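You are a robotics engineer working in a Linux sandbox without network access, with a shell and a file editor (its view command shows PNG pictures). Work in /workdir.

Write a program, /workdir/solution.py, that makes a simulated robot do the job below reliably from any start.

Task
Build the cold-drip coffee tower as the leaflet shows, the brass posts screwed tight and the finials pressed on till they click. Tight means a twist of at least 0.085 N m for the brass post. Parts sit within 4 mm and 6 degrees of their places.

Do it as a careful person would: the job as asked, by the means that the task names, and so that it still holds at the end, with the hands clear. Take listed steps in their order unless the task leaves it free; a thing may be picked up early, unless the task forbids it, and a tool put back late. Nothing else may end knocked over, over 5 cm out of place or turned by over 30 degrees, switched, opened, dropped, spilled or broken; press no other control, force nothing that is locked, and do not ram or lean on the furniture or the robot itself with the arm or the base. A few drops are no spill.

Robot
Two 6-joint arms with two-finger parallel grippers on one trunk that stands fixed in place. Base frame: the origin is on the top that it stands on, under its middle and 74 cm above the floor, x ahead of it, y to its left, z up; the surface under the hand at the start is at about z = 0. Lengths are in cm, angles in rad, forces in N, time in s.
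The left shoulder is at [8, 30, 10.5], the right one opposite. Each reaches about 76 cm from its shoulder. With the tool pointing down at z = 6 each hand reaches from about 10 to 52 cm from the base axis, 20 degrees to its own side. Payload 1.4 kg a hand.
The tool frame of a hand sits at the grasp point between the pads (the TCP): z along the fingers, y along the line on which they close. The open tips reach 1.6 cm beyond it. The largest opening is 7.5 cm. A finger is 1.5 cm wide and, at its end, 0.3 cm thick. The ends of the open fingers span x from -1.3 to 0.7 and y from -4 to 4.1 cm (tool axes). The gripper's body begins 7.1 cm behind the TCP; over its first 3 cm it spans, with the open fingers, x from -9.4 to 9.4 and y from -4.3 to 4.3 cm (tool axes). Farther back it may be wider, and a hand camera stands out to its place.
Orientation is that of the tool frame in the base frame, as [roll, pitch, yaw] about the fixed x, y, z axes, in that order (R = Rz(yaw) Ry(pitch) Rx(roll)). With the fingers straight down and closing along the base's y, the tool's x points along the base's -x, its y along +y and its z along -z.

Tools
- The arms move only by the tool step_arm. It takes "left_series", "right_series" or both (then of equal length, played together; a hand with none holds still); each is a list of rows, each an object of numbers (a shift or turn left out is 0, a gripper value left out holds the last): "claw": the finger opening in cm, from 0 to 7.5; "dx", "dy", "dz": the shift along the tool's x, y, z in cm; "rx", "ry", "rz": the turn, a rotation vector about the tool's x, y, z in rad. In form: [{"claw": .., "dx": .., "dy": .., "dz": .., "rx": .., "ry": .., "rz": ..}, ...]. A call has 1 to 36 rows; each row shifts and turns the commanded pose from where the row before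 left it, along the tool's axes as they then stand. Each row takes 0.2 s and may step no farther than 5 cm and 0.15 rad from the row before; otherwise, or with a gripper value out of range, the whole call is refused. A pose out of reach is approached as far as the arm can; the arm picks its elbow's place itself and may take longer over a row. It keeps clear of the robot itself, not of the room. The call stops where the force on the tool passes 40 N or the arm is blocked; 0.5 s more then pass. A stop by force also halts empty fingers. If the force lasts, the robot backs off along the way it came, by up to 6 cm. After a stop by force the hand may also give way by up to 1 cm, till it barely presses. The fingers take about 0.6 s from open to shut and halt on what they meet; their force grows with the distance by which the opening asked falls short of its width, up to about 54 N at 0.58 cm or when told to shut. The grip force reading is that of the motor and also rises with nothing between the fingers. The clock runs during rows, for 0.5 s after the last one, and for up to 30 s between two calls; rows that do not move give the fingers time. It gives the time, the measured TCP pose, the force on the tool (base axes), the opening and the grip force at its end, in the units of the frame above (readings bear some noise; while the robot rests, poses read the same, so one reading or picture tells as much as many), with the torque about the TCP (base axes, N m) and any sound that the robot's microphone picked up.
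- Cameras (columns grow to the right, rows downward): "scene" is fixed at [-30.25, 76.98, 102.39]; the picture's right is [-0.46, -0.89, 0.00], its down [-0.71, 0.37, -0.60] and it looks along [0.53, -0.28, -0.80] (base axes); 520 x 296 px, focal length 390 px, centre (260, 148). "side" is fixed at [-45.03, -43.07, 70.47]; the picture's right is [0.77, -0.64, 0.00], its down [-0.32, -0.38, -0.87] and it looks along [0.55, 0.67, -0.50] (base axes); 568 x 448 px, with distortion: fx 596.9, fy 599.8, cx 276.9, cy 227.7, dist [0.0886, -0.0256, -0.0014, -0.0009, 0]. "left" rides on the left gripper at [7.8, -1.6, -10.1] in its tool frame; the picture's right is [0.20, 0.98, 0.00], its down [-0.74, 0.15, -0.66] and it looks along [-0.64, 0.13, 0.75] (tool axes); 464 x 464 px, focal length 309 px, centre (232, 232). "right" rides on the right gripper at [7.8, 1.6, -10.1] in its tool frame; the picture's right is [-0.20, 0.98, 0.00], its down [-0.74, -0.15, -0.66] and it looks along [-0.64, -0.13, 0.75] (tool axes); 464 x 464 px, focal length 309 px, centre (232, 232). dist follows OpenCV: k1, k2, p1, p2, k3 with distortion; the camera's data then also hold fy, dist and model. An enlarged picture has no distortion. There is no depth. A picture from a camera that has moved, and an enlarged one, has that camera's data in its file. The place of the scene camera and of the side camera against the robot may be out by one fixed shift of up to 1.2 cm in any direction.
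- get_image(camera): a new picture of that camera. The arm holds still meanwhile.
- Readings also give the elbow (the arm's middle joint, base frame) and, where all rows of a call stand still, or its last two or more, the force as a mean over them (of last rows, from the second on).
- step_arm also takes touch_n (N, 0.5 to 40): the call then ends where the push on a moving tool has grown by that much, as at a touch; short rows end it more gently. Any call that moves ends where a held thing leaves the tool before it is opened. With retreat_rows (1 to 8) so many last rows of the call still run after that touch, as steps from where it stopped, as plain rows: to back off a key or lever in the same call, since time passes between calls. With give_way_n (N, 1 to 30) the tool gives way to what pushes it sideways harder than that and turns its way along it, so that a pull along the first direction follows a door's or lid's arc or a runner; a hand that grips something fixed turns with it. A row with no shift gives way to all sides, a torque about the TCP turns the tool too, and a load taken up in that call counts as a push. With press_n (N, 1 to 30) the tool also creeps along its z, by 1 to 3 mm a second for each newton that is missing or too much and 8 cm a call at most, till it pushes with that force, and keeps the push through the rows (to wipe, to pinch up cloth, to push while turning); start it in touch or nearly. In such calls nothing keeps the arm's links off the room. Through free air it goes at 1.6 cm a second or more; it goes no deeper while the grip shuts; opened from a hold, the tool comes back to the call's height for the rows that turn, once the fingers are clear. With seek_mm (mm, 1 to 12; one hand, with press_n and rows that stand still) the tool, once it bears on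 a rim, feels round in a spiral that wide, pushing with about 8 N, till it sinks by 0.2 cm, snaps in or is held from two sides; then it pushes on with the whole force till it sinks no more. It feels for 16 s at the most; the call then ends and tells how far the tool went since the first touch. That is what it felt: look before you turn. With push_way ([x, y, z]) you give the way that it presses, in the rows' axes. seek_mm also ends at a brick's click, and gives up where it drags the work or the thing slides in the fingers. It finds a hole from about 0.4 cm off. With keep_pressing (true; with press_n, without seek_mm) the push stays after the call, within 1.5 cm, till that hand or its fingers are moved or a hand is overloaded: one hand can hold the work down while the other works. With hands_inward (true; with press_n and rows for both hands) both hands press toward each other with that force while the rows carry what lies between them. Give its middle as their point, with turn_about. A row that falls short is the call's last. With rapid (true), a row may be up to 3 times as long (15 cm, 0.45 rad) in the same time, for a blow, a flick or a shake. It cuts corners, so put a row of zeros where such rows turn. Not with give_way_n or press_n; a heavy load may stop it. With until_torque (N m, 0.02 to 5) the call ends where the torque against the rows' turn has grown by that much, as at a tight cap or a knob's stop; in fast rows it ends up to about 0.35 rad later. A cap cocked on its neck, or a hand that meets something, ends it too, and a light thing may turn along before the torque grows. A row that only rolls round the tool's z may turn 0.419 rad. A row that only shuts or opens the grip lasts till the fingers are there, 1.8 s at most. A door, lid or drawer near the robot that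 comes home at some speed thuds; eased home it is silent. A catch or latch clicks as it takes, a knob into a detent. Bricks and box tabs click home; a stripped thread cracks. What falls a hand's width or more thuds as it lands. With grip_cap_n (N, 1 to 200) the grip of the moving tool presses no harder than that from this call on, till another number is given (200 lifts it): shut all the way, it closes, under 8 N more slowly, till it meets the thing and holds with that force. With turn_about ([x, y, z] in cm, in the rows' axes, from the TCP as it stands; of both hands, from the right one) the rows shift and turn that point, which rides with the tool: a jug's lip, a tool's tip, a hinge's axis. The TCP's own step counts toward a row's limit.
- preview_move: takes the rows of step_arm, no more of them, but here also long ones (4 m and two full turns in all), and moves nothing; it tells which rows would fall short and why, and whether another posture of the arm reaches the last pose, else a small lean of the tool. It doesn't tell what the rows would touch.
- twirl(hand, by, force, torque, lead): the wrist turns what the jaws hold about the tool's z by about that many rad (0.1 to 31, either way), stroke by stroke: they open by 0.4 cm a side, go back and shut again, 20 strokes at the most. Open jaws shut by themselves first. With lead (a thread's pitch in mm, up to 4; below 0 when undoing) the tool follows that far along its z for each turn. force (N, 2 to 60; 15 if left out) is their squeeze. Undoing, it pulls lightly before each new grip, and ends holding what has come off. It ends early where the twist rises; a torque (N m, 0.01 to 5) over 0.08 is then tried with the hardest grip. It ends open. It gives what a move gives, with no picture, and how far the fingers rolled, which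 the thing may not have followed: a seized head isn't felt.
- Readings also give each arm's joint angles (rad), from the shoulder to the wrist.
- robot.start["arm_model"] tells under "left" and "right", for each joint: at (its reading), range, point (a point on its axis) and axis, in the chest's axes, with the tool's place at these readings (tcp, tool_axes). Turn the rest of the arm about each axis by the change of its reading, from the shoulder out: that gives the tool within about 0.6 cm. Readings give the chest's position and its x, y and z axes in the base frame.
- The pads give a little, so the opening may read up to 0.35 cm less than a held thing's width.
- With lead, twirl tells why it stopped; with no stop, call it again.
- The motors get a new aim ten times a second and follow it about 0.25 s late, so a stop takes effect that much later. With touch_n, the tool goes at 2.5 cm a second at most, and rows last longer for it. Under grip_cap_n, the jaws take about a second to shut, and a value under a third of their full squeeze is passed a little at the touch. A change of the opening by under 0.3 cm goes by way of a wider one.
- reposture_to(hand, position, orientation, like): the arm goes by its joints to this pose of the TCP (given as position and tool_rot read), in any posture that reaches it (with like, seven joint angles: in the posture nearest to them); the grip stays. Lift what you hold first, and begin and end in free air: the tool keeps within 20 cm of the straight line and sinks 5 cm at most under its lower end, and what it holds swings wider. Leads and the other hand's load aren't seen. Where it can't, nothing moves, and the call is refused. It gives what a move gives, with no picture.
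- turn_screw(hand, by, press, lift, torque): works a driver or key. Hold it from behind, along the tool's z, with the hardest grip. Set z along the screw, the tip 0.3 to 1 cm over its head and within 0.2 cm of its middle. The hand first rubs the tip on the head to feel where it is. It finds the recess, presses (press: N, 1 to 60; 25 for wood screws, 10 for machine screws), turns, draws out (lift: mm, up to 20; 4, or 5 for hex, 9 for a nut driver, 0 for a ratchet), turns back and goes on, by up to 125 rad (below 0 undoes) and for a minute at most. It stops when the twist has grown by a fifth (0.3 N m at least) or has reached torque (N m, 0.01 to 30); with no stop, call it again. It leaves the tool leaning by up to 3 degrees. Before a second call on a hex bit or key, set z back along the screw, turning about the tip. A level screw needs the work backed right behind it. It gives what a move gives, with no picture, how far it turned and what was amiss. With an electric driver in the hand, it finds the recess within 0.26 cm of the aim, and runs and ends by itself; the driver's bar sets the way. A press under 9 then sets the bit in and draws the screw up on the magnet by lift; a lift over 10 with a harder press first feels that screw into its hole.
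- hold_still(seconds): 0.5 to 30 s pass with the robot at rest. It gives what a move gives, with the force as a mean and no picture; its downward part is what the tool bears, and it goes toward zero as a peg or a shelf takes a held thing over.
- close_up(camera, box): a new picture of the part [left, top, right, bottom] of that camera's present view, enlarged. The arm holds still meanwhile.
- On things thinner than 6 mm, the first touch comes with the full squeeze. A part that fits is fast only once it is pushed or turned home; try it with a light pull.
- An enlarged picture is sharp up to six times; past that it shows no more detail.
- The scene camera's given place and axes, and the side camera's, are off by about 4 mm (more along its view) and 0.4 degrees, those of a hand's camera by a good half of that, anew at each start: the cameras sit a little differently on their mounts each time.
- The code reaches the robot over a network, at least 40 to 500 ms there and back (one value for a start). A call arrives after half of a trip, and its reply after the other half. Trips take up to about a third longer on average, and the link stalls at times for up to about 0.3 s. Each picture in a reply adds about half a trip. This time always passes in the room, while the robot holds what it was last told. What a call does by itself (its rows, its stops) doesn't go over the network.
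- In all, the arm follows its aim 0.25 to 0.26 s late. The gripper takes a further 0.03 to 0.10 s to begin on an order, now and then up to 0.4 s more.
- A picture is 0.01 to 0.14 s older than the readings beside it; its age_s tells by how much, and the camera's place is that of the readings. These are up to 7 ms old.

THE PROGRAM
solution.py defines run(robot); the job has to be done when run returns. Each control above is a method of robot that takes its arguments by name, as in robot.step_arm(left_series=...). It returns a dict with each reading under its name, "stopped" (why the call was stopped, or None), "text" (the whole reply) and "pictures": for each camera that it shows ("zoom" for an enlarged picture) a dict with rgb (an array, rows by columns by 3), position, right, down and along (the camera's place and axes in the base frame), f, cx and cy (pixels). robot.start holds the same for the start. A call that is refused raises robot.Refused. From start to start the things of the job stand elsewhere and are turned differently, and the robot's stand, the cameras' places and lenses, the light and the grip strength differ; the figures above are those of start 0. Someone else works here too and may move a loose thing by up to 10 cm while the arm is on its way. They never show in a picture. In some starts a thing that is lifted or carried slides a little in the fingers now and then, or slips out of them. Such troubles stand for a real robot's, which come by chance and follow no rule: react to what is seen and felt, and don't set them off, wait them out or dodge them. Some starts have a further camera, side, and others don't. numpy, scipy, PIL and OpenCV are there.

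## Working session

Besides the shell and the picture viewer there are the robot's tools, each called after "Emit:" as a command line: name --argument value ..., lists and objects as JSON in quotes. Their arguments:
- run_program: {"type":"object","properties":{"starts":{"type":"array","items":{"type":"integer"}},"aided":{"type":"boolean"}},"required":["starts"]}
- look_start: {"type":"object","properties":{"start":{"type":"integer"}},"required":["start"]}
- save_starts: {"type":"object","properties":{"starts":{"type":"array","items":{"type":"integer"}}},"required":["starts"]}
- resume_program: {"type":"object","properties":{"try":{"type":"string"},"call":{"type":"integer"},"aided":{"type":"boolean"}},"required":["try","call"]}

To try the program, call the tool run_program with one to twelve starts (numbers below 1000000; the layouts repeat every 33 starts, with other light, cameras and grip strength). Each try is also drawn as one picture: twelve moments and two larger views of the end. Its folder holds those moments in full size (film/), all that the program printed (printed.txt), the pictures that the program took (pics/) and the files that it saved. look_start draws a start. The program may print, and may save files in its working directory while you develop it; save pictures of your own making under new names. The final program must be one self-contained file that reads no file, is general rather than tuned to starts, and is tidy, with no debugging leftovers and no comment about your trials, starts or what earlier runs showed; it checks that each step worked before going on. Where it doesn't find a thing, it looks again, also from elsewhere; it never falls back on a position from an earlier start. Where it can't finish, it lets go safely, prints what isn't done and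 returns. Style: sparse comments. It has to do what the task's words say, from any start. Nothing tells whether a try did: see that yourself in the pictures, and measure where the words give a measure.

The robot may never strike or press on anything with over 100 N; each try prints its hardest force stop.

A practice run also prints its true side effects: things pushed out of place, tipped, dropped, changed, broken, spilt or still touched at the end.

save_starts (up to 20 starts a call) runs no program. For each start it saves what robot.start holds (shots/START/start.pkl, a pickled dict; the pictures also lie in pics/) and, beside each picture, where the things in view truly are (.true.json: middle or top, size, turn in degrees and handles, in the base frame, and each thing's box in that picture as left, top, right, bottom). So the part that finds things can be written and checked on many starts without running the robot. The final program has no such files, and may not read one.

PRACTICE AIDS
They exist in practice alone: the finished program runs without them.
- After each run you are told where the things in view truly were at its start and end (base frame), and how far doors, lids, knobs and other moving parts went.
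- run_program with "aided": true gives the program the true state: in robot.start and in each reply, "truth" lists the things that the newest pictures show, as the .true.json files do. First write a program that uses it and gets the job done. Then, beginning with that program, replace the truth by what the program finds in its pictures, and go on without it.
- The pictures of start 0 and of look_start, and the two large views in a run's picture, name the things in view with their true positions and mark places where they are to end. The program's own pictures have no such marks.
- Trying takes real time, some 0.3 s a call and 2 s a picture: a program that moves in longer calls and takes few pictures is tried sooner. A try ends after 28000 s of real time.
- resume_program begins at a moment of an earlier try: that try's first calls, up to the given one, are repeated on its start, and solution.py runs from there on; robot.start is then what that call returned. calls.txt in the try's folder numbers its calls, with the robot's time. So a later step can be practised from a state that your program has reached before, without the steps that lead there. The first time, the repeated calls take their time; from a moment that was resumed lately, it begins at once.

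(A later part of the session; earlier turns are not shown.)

Emit:
run_program --starts '[0,1,2,3,4,5,6,7,8,9,11,12]' --aided true

```text
start 0: the program ran to its end; ended at 33 s after 39 calls; force stops 0; side effects: none; picture: runs/009_start0/film.png
truly, at the start (base frame, cm): tall glass beaker middle [45.0, 17.7, 3.7], turned -52.0 degrees; beaker collar middle [9.2, 7.0, 0.9], turned -1.0 degrees; narrow coffee glass middle [24.2, -3.6, 3.3], turned 74.0 degrees; stemmed steel filter middle [36.9, -0.5, 1.9], turned -89.0 degrees; steel drip spreader middle [26.6, 19.1, 0.9], turned -132.0 degrees; wide water glass middle [34.6, 8.7, 3.6], turned -28.0 degrees; wooden water lid middle [20.7, 29.1, 0.9], turned 51.0 degrees; brass drip valve middle [13.1, 60.9, 5.8], turned -75.0 degrees; round deck middle [36.1, 60.1, 1.9], turned -111.0 degrees; round deck middle [42.1, 76.0, 1.9], turned -111.0 degrees; black post middle [14.9, 43.3, 6.3], turned -75.0 degrees; black post middle [13.5, 48.6, 6.3], turned -75.0 degrees; black post middle [12.1, 53.9, 6.3], turned -75.0 degrees; brass post middle [20.3, 44.8, 6.7], turned -75.0 degrees; brass finial middle [35.5, 25.3, 1.1], turned -102.0 degrees; brass post middle [18.9, 50.1, 6.7], turned -75.0 degrees
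truly, at the end (base frame, cm): tall glass beaker middle [45.0, 17.7, 3.7], turned -52.0 degrees; beaker collar middle [9.2, 7.0, 0.9], turned -1.0 degrees; narrow coffee glass middle [24.2, -3.6, 3.3], turned 74.0 degrees; stemmed steel filter middle [36.9, -0.5, 1.9], turned -89.0 degrees; steel drip spreader middle [26.6, 19.1, 0.9], turned -132.0 degrees; wide water glass middle [34.6, 8.7, 3.6], turned -28.0 degrees; wooden water lid middle [20.7, 29.1, 0.9], turned 51.0 degrees; brass drip valve middle [13.1, 60.9, 5.8], turned -75.0 degrees; round deck middle [36.1, 60.1, 1.9], turned -111.0 degrees; round deck middle [42.1, 76.0, 1.9], turned -111.0 degrees; black post middle [14.9, 43.3, 6.3], turned -75.0 degrees; black post middle [13.5, 48.6, 6.3], turned -75.0 degrees; black post middle [12.1, 53.9, 6.3], turned -75.0 degrees; brass post middle [20.3, 44.8, 6.7], turned -75.0 degrees; brass finial middle [35.5, 25.3, 1.1], turned -102.0 degrees; brass post middle [18.9, 50.1, 6.7], turned -75.0 degrees

start 1: the program ran to its end; ended at 32 s after 34 calls; force stops 0; side effects: none; picture: runs/009_start1/film.png
truly, at the start (base frame, cm): tall glass beaker middle [50.5, 21.7, 3.7], turned -16.0 degrees; beaker collar middle [22.2, -13.9, 0.9], turned -6.0 degrees; narrow coffee glass middle [56.7, 0.0, 3.3], turned 110.0 degrees; stemmed steel filter middle [21.0, 4.4, 1.9], turned -23.0 degrees; steel drip spreader middle [47.9, -22.6, 0.9], turned 9.0 degrees; wide water glass middle [10.4, 1.0, 3.6], turned -130.0 degrees; wooden water lid middle [42.9, 1.1, 0.9], turned 125.0 degrees; brass drip valve middle [29.4, 50.7, 5.8], turned -91.0 degrees; round deck middle [44.1, 37.7, 1.9], turned -94.0 degrees; round deck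 middle [45.1, 54.7, 1.9], turned -94.0 degrees; black post middle [26.2, 33.3, 6.3], turned -91.0 degrees; black post middle [26.3, 38.8, 6.3], turned -91.0 degrees; black post middle [26.5, 44.3, 6.3], turned -91.0 degrees; brass post middle [31.8, 33.2, 6.7], turned -91.0 degrees; brass post middle [31.9, 38.7, 6.7], turned -91.0 degrees; brass finial middle [15.0, 19.3, 1.1], turned 8.0 degrees
truly, at the end (base frame, cm): tall glass beaker middle [50.5, 21.7, 3.7], turned -16.0 degrees; beaker collar middle [22.2, -13.9, 0.9], turned -6.0 degrees; narrow coffee glass middle [56.7, 0.0, 3.3], turned 110.0 degrees; stemmed steel filter middle [21.0, 4.4, 1.9], turned -23.0 degrees; steel drip spreader middle [47.9, -22.6, 0.9], turned 9.0 degrees; wide water glass middle [10.4, 1.0, 3.6], turned -130.0 degrees; wooden water lid middle [42.9, 1.1, 0.9], turned 125.0 degrees; round deck middle [44.1, 37.7, 1.9], turned -94.0 degrees; round deck middle [45.1, 54.7, 1.9], turned -94.0 degrees; black post middle [26.2, 33.3, 6.3], turned -91.0 degrees; black post middle [26.3, 38.8, 6.3], turned -91.0 degrees; black post middle [26.5, 44.3, 6.3], turned -91.0 degrees; brass post middle [31.8, 33.2, 6.7], turned -91.0 degrees; brass finial middle [12.1, 39.8, 1.1], turned -27.0 degrees; brass post middle [31.9, 38.7, 6.7], turned -91.0 degrees; brass finial middle [15.0, 19.3, 1.1], turned 8.0 degrees

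start 2: the program ran to its end; ended at 27 s after 38 calls; force stops 0; side effects: none; picture: runs/009_start2/film.png
truly, at the start (base frame, cm): tall glass beaker middle [37.2, -18.2, 3.7], turned -142.0 degrees; beaker collar middle [15.4, -5.8, 0.9], turned 48.0 degrees; narrow coffee glass middle [49.2, 4.5, 3.3], turned -88.0 degrees; stemmed steel filter middle [29.6, -4.6, 1.9], turned -157.0 degrees; steel drip spreader middle [15.9, -17.6, 0.9], turned -69.0 degrees; wide water glass middle [11.9, 10.7, 3.6], turned 12.0 degrees; wooden water lid middle [49.8, -16.3, 0.9], turned -142.0 degrees; brass drip valve middle [25.5, 49.9, 5.8], turned -91.0 degrees; round deck middle [40.1, 39.5, 1.9], turned -93.0 degrees; round deck middle [41.1, 56.5, 1.9], turned -93.0 degrees; black post middle [22.4, 32.5, 6.3], turned -91.0 degrees; black post middle [22.5, 38.0, 6.3], turned -91.0 degrees; black post middle [22.6, 43.5, 6.3], turned -91.0 degrees; brass post middle [28.0, 32.4, 6.7], turned -91.0 degrees; brass finial middle [21.7, 26.1, 1.1], turned -1.0 degrees; brass post middle [28.1, 37.9, 6.7], turned -91.0 degrees
truly, at the end (base frame, cm): tall glass beaker middle [37.2, -18.2, 3.7], turned -142.0 degrees; beaker collar middle [15.4, -5.8, 0.9], turned 48.0 degrees; narrow coffee glass middle [49.2, 4.5, 3.3], turned -88.0 degrees; stemmed steel filter middle [29.6, -4.6, 1.9], turned -157.0 degrees; steel drip spreader middle [15.9, -17.6, 0.9], turned -69.0 degrees; wide water glass middle [11.9, 10.7, 3.6], turned 12.0 degrees; wooden water lid middle [49.8, -16.3, 0.9], turned -142.0 degrees; brass drip valve middle [25.5, 49.9, 5.8], turned -91.0 degrees; round deck middle [40.1, 39.5, 1.9], turned -93.0 degrees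; round deck middle [41.1, 56.5, 1.9], turned -93.0 degrees; black post middle [22.4, 32.5, 6.3], turned -91.0 degrees; black post middle [22.5, 38.0, 6.3], turned -91.0 degrees; black post middle [22.6, 43.5, 6.3], turned -91.0 degrees; brass post middle [28.0, 32.4, 6.7], turned -91.0 degrees; brass finial middle [21.7, 26.1, 1.1], turned -1.0 degrees; brass post middle [28.1, 37.9, 6.7], turned -91.0 degrees

start 3: the program ran to its end; ended at 23 s after 36 calls; force stops 1, the hardest at 40 N; side effects: none; picture: runs/009_start3/film.png
truly, at the start (base frame, cm): tall glass beaker middle [53.6, -12.3, 3.7], turned -70.0 degrees; beaker collar middle [19.0, -22.8, 0.9], turned 169.0 degrees; narrow coffee glass middle [9.6, -48.2, 3.3], turned 134.0 degrees; stemmed steel filter middle [54.4, -37.8, 1.9], turned 161.0 degrees; steel drip spreader middle [28.4, -35.0, 0.9], turned 175.0 degrees; wide water glass middle [52.1, -23.0, 3.6], turned 141.0 degrees; wooden water lid middle [22.9, -47.7, 0.9], turned 89.0 degrees; brass drip valve middle [26.9, 20.3, 5.8], turned -97.0 degrees; round deck middle [43.4, 7.2, 1.9], turned -92.0 degrees; round deck middle [44.0, 24.2, 1.9], turned -92.0 degrees; black post middle [22.1, 3.3, 6.3], turned -97.0 degrees; black post middle [22.7, 8.7, 6.3], turned -97.0 degrees; black post middle [23.3, 14.2, 6.3], turned -97.0 degrees; brass post middle [27.6, 2.6, 6.7], turned -97.0 degrees; brass finial middle [18.9, -15.1, 1.1], turned 30.0 degrees; brass post middle [28.3, 8.1, 6.7], turned -97.0 degrees
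truly, at the end (base frame, cm): tall glass beaker middle [53.6, -12.3, 3.7], turned -70.0 degrees; beaker collar middle [19.0, -22.8, 0.9], turned 169.0 degrees; narrow coffee glass middle [9.6, -48.2, 3.3], turned 134.0 degrees; stemmed steel filter middle [54.4, -37.8, 1.9], turned 161.0 degrees; steel drip spreader middle [28.4, -35.0, 0.9], turned 175.0 degrees; wide water glass middle [52.1, -23.0, 3.6], turned 141.0 degrees; wooden water lid middle [22.9, -47.7, 0.9], turned 89.0 degrees; brass drip valve middle [26.9, 20.3, 5.8], turned -97.0 degrees; round deck middle [43.4, 7.2, 1.9], turned -92.0 degrees; round deck middle [44.0, 24.2, 1.9], turned -92.0 degrees; black post middle [22.1, 3.3, 6.3], turned -97.0 degrees; black post middle [22.7, 8.7, 6.3], turned -97.0 degrees; black post middle [23.3, 14.2, 6.3], turned -97.0 degrees; brass post middle [27.6, 2.6, 6.7], turned -97.0 degrees; brass finial middle [18.9, -15.1, 1.1], turned 30.0 degrees; brass post middle [28.3, 8.1, 6.7], turned -97.0 degrees
STOP stopped in row 3 (left hand): the force on the tool passed its limit at 40 N (the readings are from after the stop); the commanded pose is now the measured one time_s: 9.0
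left_position: [24.7, 36.09, 22.02]
left_tool_rot: [-2.951, 0.347, -2.784]
left_contact_force: [-1.1, -17.9, 9.4]
left_wrist_torque: [1.63, -0.64, -0.19]
left_width: 7.38
left_finger_force: 0.0
left_joint angles: [-0.482, -0.344, 0.0, 1.724, 1.44, 1.34, -0.12]
left_elbow: [-0.13, 26.82, 35.52]
right_position: [25.6, -30.01, 21.07]
right_tool_rot: [3.134, 0.293, 3.126]
right_contact_force: [-0.7, 0.7, -1.2]
right_wrist_torque: [-0.05, 0.03, -0.04]
right_width: 7.5
right_finger_force: 0.1
right_joint angles: [-0.005, -0.325, 0.0, 1.735, 1.436, 1.567, 0.01]
right_elbow: [-0.28, -30.01, 35.76]
left joints allow a turn about the tool's z of: [2.094, -2.443]
right joints allow a turn about the tool's z of: [2.269, -2.269]
the left forearm leant on something, up to 32 N
chest position: [-0.0, -0.01, 10.49]
chest axes: [[1.0, 0.0, 0.0001], [0.0, 1.0, 0.0004], [-0.0001, -0.0004, 1.0]]
stops so far: 1, the hardest at 40 N
stopped in row 3 (left hand): the force on the tool passed its limit at 40 N (the readings are from after the stop); the commanded pose is now the measured one
STOP stopped in row 7 (left hand): the arm was blocked; the commanded pose is now the measured one time_s: 20.4
left_position: [17.27, 14.44, 25.9]
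left_tool_rot: [2.77, 0.558, 1.976]
left_contact_force: [1.5, -1.6, 2.5]
left_wrist_torque: [-0.05, -0.02, 0.01]
left_width: 7.19
left_finger_force: 0.1
left_joint angles: [1.292, -0.483, 0.0, 1.709, 1.403, 2.005, 0.117]
left_elbow: [3.4, 39.98, 33.97]
right_position: [16.73, -11.69, 24.2]
right_tool_rot: [-2.85, 0.491, -1.939]
right_contact_force: [0.1, -0.5, -2.1]
right_wrist_torque: [-0.01, -0.01, 0.03]
right_width: 7.5
right_finger_force: 0.0
right_joint angles: [1.281, -0.393, 0.0, 1.707, 1.36, 1.899, 0.073]
right_elbow: [3.69, -37.86, 34.71]
left joints allow a turn about the tool's z of: [2.443, -2.094]
right joints allow a turn about the tool's z of: [2.094, -2.269]
the left forearm leant on something, up to 21 N
chest position: [-0.0, -0.01, 10.49]
chest axes: [[1.0, 0.0, 0.0], [0.0, 1.0, 0.0], [0.0, 0.0, 1.0]]
stops so far: 2, the hardest at 40 N
stopped in row 7 (left hand): the arm was blocked; the commanded pose is now the measured one

start 4: the program ran to its end; ended at 32 s after 36 calls; force stops 0; side effects: none; picture: runs/009_start4/film.png
truly, at the start (base frame, cm): tall glass beaker middle [7.8, -11.4, 3.7], turned 8.0 degrees; beaker collar middle [13.1, 1.7, 0.9], turned 120.0 degrees; narrow coffee glass middle [51.4, -9.1, 3.3], turned 139.0 degrees; stemmed steel filter middle [37.1, -15.7, 1.9], turned 81.0 degrees; steel drip spreader middle [19.1, -41.8, 0.9], turned 136.0 degrees; wide water glass middle [47.7, -31.7, 3.6], turned -148.0 degrees; wooden water lid middle [45.0, -22.1, 0.9], turned 173.0 degrees; brass drip valve middle [21.8, 27.7, 5.8], turned -97.0 degrees; round deck middle [38.7, 17.6, 1.9], turned -107.0 degrees; round deck middle [43.6, 33.9, 1.9], turned -107.0 degrees; black post middle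 [17.0, 10.6, 6.3], turned -97.0 degrees; black post middle [17.7, 16.0, 6.3], turned -97.0 degrees; black post middle [18.3, 21.5, 6.3], turned -97.0 degrees; brass post middle [22.6, 9.9, 6.7], turned -97.0 degrees; brass post middle [23.2, 15.4, 6.7], turned -97.0 degrees; brass finial middle [22.0, 4.0, 1.1], turned -73.0 degrees
truly, at the end (base frame, cm): tall glass beaker middle [7.8, -11.4, 3.7], turned 8.0 degrees; beaker collar middle [13.1, 1.7, 0.9], turned 120.0 degrees; narrow coffee glass middle [51.4, -9.1, 3.3], turned 139.0 degrees; stemmed steel filter middle [37.1, -15.7, 1.9], turned 81.0 degrees; steel drip spreader middle [19.1, -41.8, 0.9], turned 136.0 degrees; wide water glass middle [47.7, -31.7, 3.6], turned -148.0 degrees; wooden water lid middle [45.0, -22.1, 0.9], turned 173.0 degrees; brass drip valve middle [21.8, 27.7, 5.8], turned -97.0 degrees; round deck middle [38.7, 17.6, 1.9], turned -107.0 degrees; round deck middle [43.6, 33.9, 1.9], turned -107.0 degrees; black post middle [17.0, 10.6, 6.3], turned -97.0 degrees; black post middle [17.7, 16.0, 6.3], turned -97.0 degrees; black post middle [18.3, 21.5, 6.3], turned -97.0 degrees; brass post middle [22.6, 9.9, 6.7], turned -97.0 degrees; brass finial middle [18.1, 35.6, 1.1], turned 161.0 degrees; brass post middle [23.2, 15.4, 6.7], turned -97.0 degrees

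start 5: the program ran to its end; ended at 27 s after 37 calls; force stops 1, the hardest at 48 N; side effects: none; picture: runs/009_start5/film.png
truly, at the start (base frame, cm): tall glass beaker middle [52.4, -19.1, 3.7], turned -32.0 degrees; beaker collar middle [22.6, -50.3, 0.9], turned -51.0 degrees; narrow coffee glass middle [50.3, -10.0, 3.3], turned 0.0 degrees; stemmed steel filter middle [46.9, -37.0, 1.9], turned 52.0 degrees; steel drip spreader middle [50.3, -47.7, 0.9], turned -117.0 degrees; wide water glass middle [35.8, -41.5, 3.6], turned 33.0 degrees; wooden water lid middle [15.6, -39.7, 0.9], turned -26.0 degrees; brass drip valve middle [28.8, 20.3, 5.8], turned -88.0 degrees; round deck middle [44.0, 5.8, 1.9], turned -88.0 degrees; round deck middle [43.4, 22.8, 1.9], turned -88.0 degrees; black post middle [26.6, 2.7, 6.3], turned -88.0 degrees; black post middle [26.4, 8.2, 6.3], turned -88.0 degrees; black post middle [26.2, 13.7, 6.3], turned -88.0 degrees; brass post middle [32.2, 2.9, 6.7], turned -88.0 degrees; brass finial middle [13.3, 4.1, 1.1], turned -114.0 degrees; brass post middle [32.0, 8.4, 6.7], turned -88.0 degrees
truly, at the end (base frame, cm): tall glass beaker middle [52.4, -19.1, 3.7], turned -32.0 degrees; beaker collar middle [22.6, -50.3, 0.9], turned -51.0 degrees; narrow coffee glass middle [50.3, -10.0, 3.3], turned 0.0 degrees; stemmed steel filter middle [46.9, -37.0, 1.9], turned 52.0 degrees; steel drip spreader middle [50.3, -47.7, 0.9], turned -117.0 degrees; wide water glass middle [35.8, -41.5, 3.6], turned 33.0 degrees; wooden water lid middle [15.6, -39.7, 0.9], turned -26.0 degrees; brass drip valve middle [28.8, 20.3, 5.8], turned -88.0 degrees; round deck middle [44.0, 5.8, 1.9], turned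 -88.0 degrees; round deck middle [43.4, 22.8, 1.9], turned -88.0 degrees; black post middle [26.6, 2.7, 6.3], turned -88.0 degrees; black post middle [26.4, 8.2, 6.3], turned -88.0 degrees; black post middle [26.2, 13.7, 6.3], turned -88.0 degrees; brass post middle [32.2, 2.9, 6.7], turned -88.0 degrees; brass finial middle [13.3, 4.1, 1.1], turned -114.0 degrees; brass post middle [32.0, 8.4, 6.7], turned -88.0 degrees
STOP stopped in row 2 (left hand): the force on the tool passed its limit at 48 N (the readings are from after the stop); the commanded pose is now the measured one time_s: 11.3
left_position: [24.73, 35.63, 22.75]
left_tool_rot: [-2.938, 0.389, -2.845]
left_contact_force: [0.7, -6.3, -2.0]
left_wrist_torque: [0.31, 0.19, -0.26]
left_width: 7.38
left_finger_force: 0.1
left_joint angles: [-0.482, -0.361, 0.0, 1.71, 1.445, 1.299, -0.178]
left_elbow: [-0.4, 26.48, 34.95]
right_position: [25.94, -30.03, 21.73]
right_tool_rot: [3.141, 0.338, -3.135]
right_contact_force: [0.1, -0.2, -1.6]
right_wrist_torque: [-0.02, 0.01, 0.0]
right_width: 7.5
right_finger_force: 0.0
right_joint angles: [-0.003, -0.34, 0.0, 1.723, 1.421, 1.567, -0.009]
right_elbow: [-0.87, -30.13, 35.33]
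left joints allow a turn about the tool's z of: [2.094, -2.443]
right joints allow a turn about the tool's z of: [2.269, -2.269]
the left forearm leant on something, up to 4 N
chest position: [0.0, -0.01, 10.5]
chest axes: [[1.0, 0.0001, 0.0], [-0.0001, 1.0, 0.0001], [0.0, -0.0001, 1.0]]
stops so far: 1, the hardest at 48 N
stopped in row 2 (left hand): the force on the tool passed its limit at 48 N (the readings are from after the stop); the commanded pose is now the measured one
STOP stopped in row 7 (left hand): the arm was blocked; the commanded pose is now the measured one time_s: 24.3
left_position: [16.19, 14.46, 26.44]
left_tool_rot: [2.745, 0.578, 1.916]
left_contact_force: [1.7, 0.0, 1.5]
left_wrist_torque: [0.0, -0.03, -0.01]
left_width: 7.06
left_finger_force: 0.1
left_joint angles: [1.384, -0.503, 0.0, 1.702, 1.428, 2.051, 0.15]
left_elbow: [4.13, 40.27, 33.69]
right_position: [16.43, -12.09, 24.32]
right_tool_rot: [-2.801, 0.49, -1.885]
right_contact_force: [-0.3, -0.3, -2.5]
right_wrist_torque: [0.02, 0.03, 0.02]
right_width: 7.5
right_finger_force: 0.2
right_joint angles: [1.328, -0.414, 0.0, 1.721, 1.368, 1.944, 0.068]
right_elbow: [3.85, -38.39, 34.66]
left joints allow a turn about the tool's z of: [1.571, -2.094]
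right joints allow a turn about the tool's z of: [2.094, -2.269]
the left upper arm leant on something, up to 16 N
chest position: [0.0, -0.01, 10.5]
chest axes: [[1.0, 0.0, 0.0], [0.0, 1.0, 0.0], [0.0, 0.0, 1.0]]
stops so far: 2, the hardest at 48 N
stopped in row 7 (left hand): the arm was blocked; the commanded pose is now the measured one

start 6: the program ran to its end; ended at 35 s after 32 calls; force stops 0; side effects: none; picture: runs/009_start6/film.png
truly, at the start (base frame, cm): tall glass beaker middle [33.3, 17.9, 3.7], turned -138.0 degrees; beaker collar middle [14.3, 50.8, 0.9], turned 3.0 degrees; narrow coffee glass middle [54.5, 38.1, 3.3], turned 77.0 degrees; stemmed steel filter middle [15.5, 37.8, 1.9], turned -165.0 degrees; steel drip spreader middle [50.3, 27.4, 0.9], turned 29.0 degrees; wide water glass middle [18.9, 6.7, 3.6], turned -24.0 degrees; wooden water lid middle [30.5, 6.5, 0.9], turned 154.0 degrees; brass drip valve middle [26.2, 71.5, 5.8], turned -89.0 degrees; round deck middle [42.3, 54.5, 1.9], turned -89.0 degrees; round deck middle [41.9, 71.5, 1.9], turned -89.0 degrees; black post middle [23.7, 54.0, 6.3], turned -89.0 degrees; black post middle [23.6, 59.5, 6.3], turned -89.0 degrees; black post middle [23.5, 65.0, 6.3], turned -89.0 degrees; brass post middle [29.3, 54.1, 6.7], turned -89.0 degrees; brass finial middle [13.0, 43.7, 1.1], turned -156.0 degrees; brass post middle [29.2, 59.6, 6.7], turned -89.0 degrees
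truly, at the end (base frame, cm): tall glass beaker middle [33.3, 17.9, 3.7], turned -138.0 degrees; beaker collar middle [14.3, 50.8, 0.9], turned 3.0 degrees; narrow coffee glass middle [54.5, 38.1, 3.3], turned 77.0 degrees; stemmed steel filter middle [15.5, 37.8, 1.9], turned -165.0 degrees; steel drip spreader middle [50.3, 27.4, 0.9], turned 29.0 degrees; wide water glass middle [18.9, 6.7, 3.6], turned -24.0 degrees; wooden water lid middle [30.5, 6.5, 0.9], turned 154.0 degrees; brass drip valve middle [26.2, 71.5, 5.8], turned -89.0 degrees; round deck middle [42.3, 54.5, 1.9], turned -89.0 degrees; round deck middle [41.9, 71.5, 1.9], turned -89.0 degrees; black post middle [23.7, 54.0, 6.3], turned -89.0 degrees; black post middle [23.6, 59.5, 6.3], turned -89.0 degrees; black post middle [23.5, 65.0, 6.3], turned -89.0 degrees; brass post middle [29.3, 54.1, 6.7], turned -89.0 degrees; brass finial middle [13.0, 43.7, 1.1], turned -156.0 degrees; brass post middle [29.2, 59.6, 6.7], turned -89.0 degrees

start 7: the program ran to its end; ended at 35 s after 32 calls; force stops 0; side effects: none; picture: runs/009_start7/film.png
truly, at the start (base frame, cm): tall glass beaker middle [39.4, 14.0, 3.7], turned 77.0 degrees; beaker collar middle [46.9, 22.5, 0.9], turned -89.0 degrees; narrow coffee glass middle [28.4, 12.2, 3.3], turned 41.0 degrees; stemmed steel filter middle [18.2, 13.2, 1.9], turned 82.0 degrees; steel drip spreader middle [56.7, 18.9, 0.9], turned -63.0 degrees; wide water glass middle [20.0, 27.2, 3.6], turned 38.0 degrees; wooden water lid middle [32.7, -3.4, 0.9], turned 166.0 degrees; brass drip valve middle [28.7, 74.4, 5.8], turned -90.0 degrees; round deck middle [44.5, 55.5, 1.9], turned -89.0 degrees; round deck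 middle [44.2, 72.5, 1.9], turned -89.0 degrees; black post middle [26.0, 56.9, 6.3], turned -90.0 degrees; black post middle [26.0, 62.4, 6.3], turned -90.0 degrees; black post middle [26.0, 67.9, 6.3], turned -90.0 degrees; brass post middle [31.6, 56.9, 6.7], turned -90.0 degrees; brass finial middle [11.0, 40.1, 1.1], turned -26.0 degrees; brass post middle [31.6, 62.4, 6.7], turned -90.0 degrees
truly, at the end (base frame, cm): tall glass beaker middle [39.4, 14.0, 3.7], turned 77.0 degrees; beaker collar middle [46.9, 22.5, 0.9], turned -89.0 degrees; narrow coffee glass middle [28.4, 12.2, 3.3], turned 41.0 degrees; stemmed steel filter middle [18.2, 13.2, 1.9], turned 82.0 degrees; steel drip spreader middle [56.7, 18.9, 0.9], turned -63.0 degrees; wide water glass middle [20.0, 27.2, 3.6], turned 38.0 degrees; wooden water lid middle [32.7, -3.4, 0.9], turned 166.0 degrees; brass drip valve middle [28.7, 74.4, 5.8], turned -90.0 degrees; round deck middle [44.5, 55.5, 1.9], turned -89.0 degrees; round deck middle [44.2, 72.5, 1.9], turned -89.0 degrees; black post middle [26.0, 56.9, 6.3], turned -90.0 degrees; black post middle [26.0, 62.4, 6.3], turned -90.0 degrees; black post middle [26.0, 67.9, 6.3], turned -90.0 degrees; brass post middle [31.6, 56.9, 6.7], turned -90.0 degrees; brass finial middle [11.0, 40.1, 1.1], turned -26.0 degrees; brass post middle [31.6, 62.4, 6.7], turned -90.0 degrees

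start 8: the program ran to its end; ended at 25 s after 32 calls; force stops 0; side effects: none; picture: runs/009_start8/film.png
truly, at the start (base frame, cm): tall glass beaker middle [52.0, 24.1, 3.7], turned -104.0 degrees; beaker collar middle [22.9, 28.1, 0.9], turned 100.0 degrees; narrow coffee glass middle [38.1, -15.0, 3.3], turned -60.0 degrees; stemmed steel filter middle [12.5, 21.8, 1.9], turned 176.0 degrees; steel drip spreader middle [18.7, -12.6, 0.9], turned -151.0 degrees; wide water glass middle [11.7, 8.4, 3.6], turned 168.0 degrees; wooden water lid middle [49.5, 3.8, 0.9], turned 120.0 degrees; brass drip valve middle [26.2, 63.1, 5.8], turned -93.0 degrees; round deck middle [40.8, 46.4, 1.9], turned -97.0 degrees; round deck middle [42.8, 63.3, 1.9], turned -97.0 degrees; black post middle [22.6, 45.8, 6.3], turned -93.0 degrees; black post middle [22.8, 51.3, 6.3], turned -93.0 degrees; black post middle [23.1, 56.8, 6.3], turned -93.0 degrees; brass post middle [28.2, 45.5, 6.7], turned -93.0 degrees; brass finial middle [10.7, 45.0, 1.1], turned 49.0 degrees; brass post middle [28.4, 51.0, 6.7], turned -93.0 degrees
truly, at the end (base frame, cm): tall glass beaker middle [52.0, 24.1, 3.7], turned -104.0 degrees; beaker collar middle [22.9, 28.1, 0.9], turned 100.0 degrees; narrow coffee glass middle [38.1, -15.0, 3.3], turned -60.0 degrees; stemmed steel filter middle [12.5, 21.8, 1.9], turned 176.0 degrees; steel drip spreader middle [18.7, -12.6, 0.9], turned -151.0 degrees; wide water glass middle [11.7, 8.4, 3.6], turned 168.0 degrees; wooden water lid middle [49.5, 3.8, 0.9], turned 120.0 degrees; brass drip valve middle [26.2, 63.1, 5.8], turned -93.0 degrees; round deck middle [40.8, 46.4, 1.9], turned -97.0 degrees;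 round deck middle [42.8, 63.3, 1.9], turned -97.0 degrees; black post middle [22.6, 45.8, 6.3], turned -93.0 degrees; black post middle [22.8, 51.3, 6.3], turned -93.0 degrees; black post middle [23.1, 56.8, 6.3], turned -93.0 degrees; brass post middle [28.2, 45.5, 6.7], turned -93.0 degrees; brass finial middle [10.7, 45.0, 1.1], turned 49.0 degrees; brass post middle [28.4, 51.0, 6.7], turned -93.0 degrees

start 9: the program ran to its end; ended at 25 s after 34 calls; force stops 0; side effects: none; picture: runs/009_start9/film.png
truly, at the start (base frame, cm): tall glass beaker middle [21.8, 10.2, 3.7], turned 11.0 degrees; beaker collar middle [20.3, 31.2, 0.9], turned -24.0 degrees; narrow coffee glass middle [57.0, 9.5, 3.3], turned -36.0 degrees; stemmed steel filter middle [19.8, -10.7, 1.9], turned -83.0 degrees; steel drip spreader middle [10.7, -0.8, 0.9], turned -83.0 degrees; wide water glass middle [47.8, 12.5, 3.6], turned 108.0 degrees; wooden water lid middle [34.2, -12.9, 0.9], turned -31.0 degrees; brass drip valve middle [28.1, 63.0, 5.8], turned -107.0 degrees; round deck middle [44.1, 45.4, 1.9], turned -90.0 degrees; round deck middle [44.1, 62.4, 1.9], turned -90.0 degrees; black post middle [20.4, 47.0, 6.3], turned -107.0 degrees; black post middle [22.0, 52.3, 6.3], turned -107.0 degrees; black post middle [23.6, 57.5, 6.3], turned -107.0 degrees; brass post middle [25.8, 45.4, 6.7], turned -107.0 degrees; brass finial middle [47.9, 34.6, 1.1], turned 125.0 degrees; brass post middle [27.4, 50.7, 6.7], turned -107.0 degrees
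truly, at the end (base frame, cm): tall glass beaker middle [21.8, 10.2, 3.7], turned 11.0 degrees; beaker collar middle [20.3, 31.2, 0.9], turned -24.0 degrees; narrow coffee glass middle [57.0, 9.5, 3.3], turned -36.0 degrees; stemmed steel filter middle [19.8, -10.7, 1.9], turned -83.0 degrees; steel drip spreader middle [10.7, -0.8, 0.9], turned -83.0 degrees; wide water glass middle [47.8, 12.5, 3.6], turned 108.0 degrees; wooden water lid middle [34.2, -12.9, 0.9], turned -31.0 degrees; brass drip valve middle [28.1, 63.0, 5.8], turned -107.0 degrees; round deck middle [44.1, 45.4, 1.9], turned -90.0 degrees; round deck middle [44.1, 62.4, 1.9], turned -90.0 degrees; black post middle [20.4, 47.0, 6.3], turned -107.0 degrees; black post middle [22.0, 52.3, 6.3], turned -107.0 degrees; black post middle [23.6, 57.5, 6.3], turned -107.0 degrees; brass post middle [25.8, 45.4, 6.7], turned -107.0 degrees; brass finial middle [47.9, 34.6, 1.1], turned 125.0 degrees; brass post middle [27.4, 50.7, 6.7], turned -107.0 degrees

start 11: the program ran to its end; ended at 43 s after 36 calls; force stops 1, the hardest at 49 N; side effects: none; picture: runs/009_start11/film.png
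truly, at the start (base frame, cm): tall glass beaker middle [51.8, -18.8, 3.7], turned -167.0 degrees; beaker collar middle [19.3, -30.4, 0.9], turned -146.0 degrees; narrow coffee glass middle [59.3, -32.7, 3.3], turned 110.0 degrees; stemmed steel filter middle [47.7, -34.7, 1.9], turned 3.0 degrees; steel drip spreader middle [18.7, -52.3, 0.9], turned 94.0 degrees; wide water glass middle [15.5, -9.6, 3.6], turned 142.0 degrees; wooden water lid middle [39.5, -32.3, 0.9], turned 153.0 degrees; brass drip valve middle [29.5, 19.0, 5.8], turned -97.0 degrees; round deck middle [43.7, 6.0, 1.9], turned -90.0 degrees; round deck middle [43.7, 23.0, 1.9], turned -90.0 degrees; black post middle [24.4, 2.0, 6.3], turned -97.0 degrees; black post middle [25.1, 7.4, 6.3], turned -97.0 degrees; black post middle [25.8, 12.9, 6.3], turned -97.0 degrees; brass post middle [30.0, 1.3, 6.7], turned -97.0 degrees; brass finial middle [26.7, -39.9, 1.1], turned 39.0 degrees; brass post middle [30.7, 6.7, 6.7], turned -97.0 degrees
truly, at the end (base frame, cm): tall glass beaker middle [51.8, -18.8, 3.7], turned -167.0 degrees; beaker collar middle [19.3, -30.4, 0.9], turned -146.0 degrees; narrow coffee glass middle [59.3, -32.7, 3.3], turned 110.0 degrees; stemmed steel filter middle [47.7, -34.7, 1.9], turned 3.0 degrees; steel drip spreader middle [18.7, -52.3, 0.9], turned 94.0 degrees; wide water glass middle [15.5, -9.6, 3.6], turned 142.0 degrees; wooden water lid middle [39.5, -32.3, 0.9], turned 153.0 degrees; brass drip valve middle [29.5, 19.0, 5.8], turned -97.0 degrees; round deck middle [43.7, 6.0, 1.9], turned -90.0 degrees; round deck middle [43.7, 23.0, 1.9], turned -90.0 degrees; black post middle [24.4, 2.0, 6.3], turned -97.0 degrees; black post middle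 [25.1, 7.4, 6.3], turned -97.0 degrees; black post middle [25.8, 12.9, 6.3], turned -97.0 degrees; brass post middle [30.0, 1.3, 6.7], turned -97.0 degrees; brass finial middle [26.7, -39.9, 1.1], turned 39.0 degrees; brass post middle [30.7, 6.7, 6.7], turned -97.0 degrees
STOP stopped in row 3 (left hand): the force on the tool passed its limit at 49 N (the readings are from after the stop); the commanded pose is now the measured one time_s: 19.4
left_position: [24.13, 36.09, 21.67]
left_tool_rot: [-2.951, 0.349, -2.834]
left_contact_force: [1.8, -12.8, -1.7]
left_wrist_torque: [1.01, 0.18, -0.78]
left_width: 7.31
left_finger_force: 0.1
left_joint angles: [-0.503, -0.356, 0.0, 1.745, 1.445, 1.316, -0.19]
left_elbow: [-0.35, 26.34, 35.47]
right_position: [25.56, -30.03, 21.54]
right_tool_rot: [3.136, 0.316, 3.129]
right_contact_force: [-0.9, -0.2, -0.1]
right_wrist_torque: [0.04, 0.03, 0.01]
right_width: 7.49
right_finger_force: 0.0
right_joint angles: [-0.005, -0.337, 0.0, 1.726, 1.436, 1.567, 0.005]
right_elbow: [-0.51, -29.81, 35.31]
left joints allow a turn about the tool's z of: [2.094, -2.443]
right joints allow a turn about the tool's z of: [2.269, -2.269]
chest position: [-0.0, -0.01, 10.5]
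chest axes: [[1.0, 0.0, 0.0], [0.0, 1.0, 0.0001], [0.0, -0.0001, 1.0]]
stops so far: 1, the hardest at 49 N
stopped in row 3 (left hand): the force on the tool passed its limit at 49 N (the readings are from after the stop); the commanded pose is now the measured one
STOP stopped in row 7 (left hand): the arm was blocked (forearm on something outside); the commanded pose is now the measured one time_s: 37.7
left_position: [17.85, 15.37, 26.66]
left_tool_rot: [2.749, 0.6, 2.002]
left_contact_force: [2.8, -3.2, 2.1]
left_wrist_torque: [0.04, 0.05, 0.0]
left_width: 7.11
left_finger_force: 0.0
left_joint angles: [1.271, -0.518, 0.0, 1.707, 1.403, 2.035, 0.12]
left_elbow: [2.62, 40.66, 33.32]
right_position: [15.05, -11.07, 23.9]
right_tool_rot: [-2.81, 0.471, -1.825]
right_contact_force: [-0.4, -1.1, -1.7]
right_wrist_torque: [-0.01, 0.0, -0.04]
right_width: 7.49
right_finger_force: 0.0
right_joint angles: [1.398, -0.393, 0.0, 1.721, 1.368, 1.937, 0.079]
right_elbow: [4.37, -37.74, 35.18]
left joints allow a turn about the tool's z of: [1.92, -2.094]
right joints allow a turn about the tool's z of: [2.094, -2.269]
the left forearm leant on something, up to 41 N
chest position: [-0.0, -0.01, 10.5]
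chest axes: [[1.0, 0.0001, 0.0], [-0.0001, 1.0, 0.0001], [0.0, -0.0001, 1.0]]
hardest press of base, trunk or arm so far: 38 N
stops so far: 2, the hardest at 49 N
stopped in row 7 (left hand): the arm was blocked (forearm on something outside); the commanded pose is now the measured one

start 12: the program ran to its end; ended at 25 s after 36 calls; force stops 0; side effects: none; picture: runs/009_start12/film.png
truly, at the start (base frame, cm): tall glass beaker middle [38.7, -11.2, 3.7], turned -19.0 degrees; beaker collar middle [19.4, 19.0, 0.9], turned 116.0 degrees; narrow coffee glass middle [58.3, -3.3, 3.3], turned 40.0 degrees; stemmed steel filter middle [13.7, 10.1, 1.9], turned -44.0 degrees; steel drip spreader middle [27.1, -8.2, 0.9], turned 171.0 degrees; wide water glass middle [52.4, 8.4, 3.6], turned -33.0 degrees; wooden water lid middle [18.6, -20.6, 0.9], turned 41.0 degrees; brass drip valve middle [28.9, 50.1, 5.8], turned -93.0 degrees; round deck middle [43.1, 34.6, 1.9], turned -89.0 degrees; round deck middle [42.8, 51.6, 1.9], turned -89.0 degrees; black post middle [25.3, 32.7, 6.3], turned -93.0 degrees; black post middle [25.6, 38.2, 6.3], turned -93.0 degrees; black post middle [25.8, 43.7, 6.3], turned -93.0 degrees; brass post middle [30.9, 32.5, 6.7], turned -93.0 degrees; brass finial middle [11.1, 49.3, 1.1], turned -43.0 degrees; brass post middle [31.2, 38.0, 6.7], turned -93.0 degrees
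truly, at the end (base frame, cm): tall glass beaker middle [38.7, -11.2, 3.7], turned -19.0 degrees; beaker collar middle [19.4, 19.0, 0.9], turned 116.0 degrees; narrow coffee glass middle [58.3, -3.3, 3.3], turned 40.0 degrees; stemmed steel filter middle [13.7, 10.1, 1.9], turned -44.0 degrees; steel drip spreader middle [27.1, -8.2, 0.9], turned 171.0 degrees; wide water glass middle [52.4, 8.4, 3.6], turned -33.0 degrees; wooden water lid middle [18.6, -20.6, 0.9], turned 41.0 degrees; brass drip valve middle [28.9, 50.1, 5.8], turned -93.0 degrees; round deck middle [43.1, 34.6, 1.9], turned -89.0 degrees; round deck middle [42.8, 51.6, 1.9], turned -89.0 degrees; black post middle [25.3, 32.7, 6.3], turned -93.0 degrees; black post middle [25.6, 38.2, 6.3], turned -93.0 degrees; black post middle [25.8, 43.7, 6.3], turned -93.0 degrees; brass post middle [30.9, 32.5, 6.7], turned -93.0 degrees; brass finial middle [11.1, 49.3, 1.1], turned -43.0 degrees; brass post middle [31.2, 38.0, 6.7], turned -93.0 degrees
```

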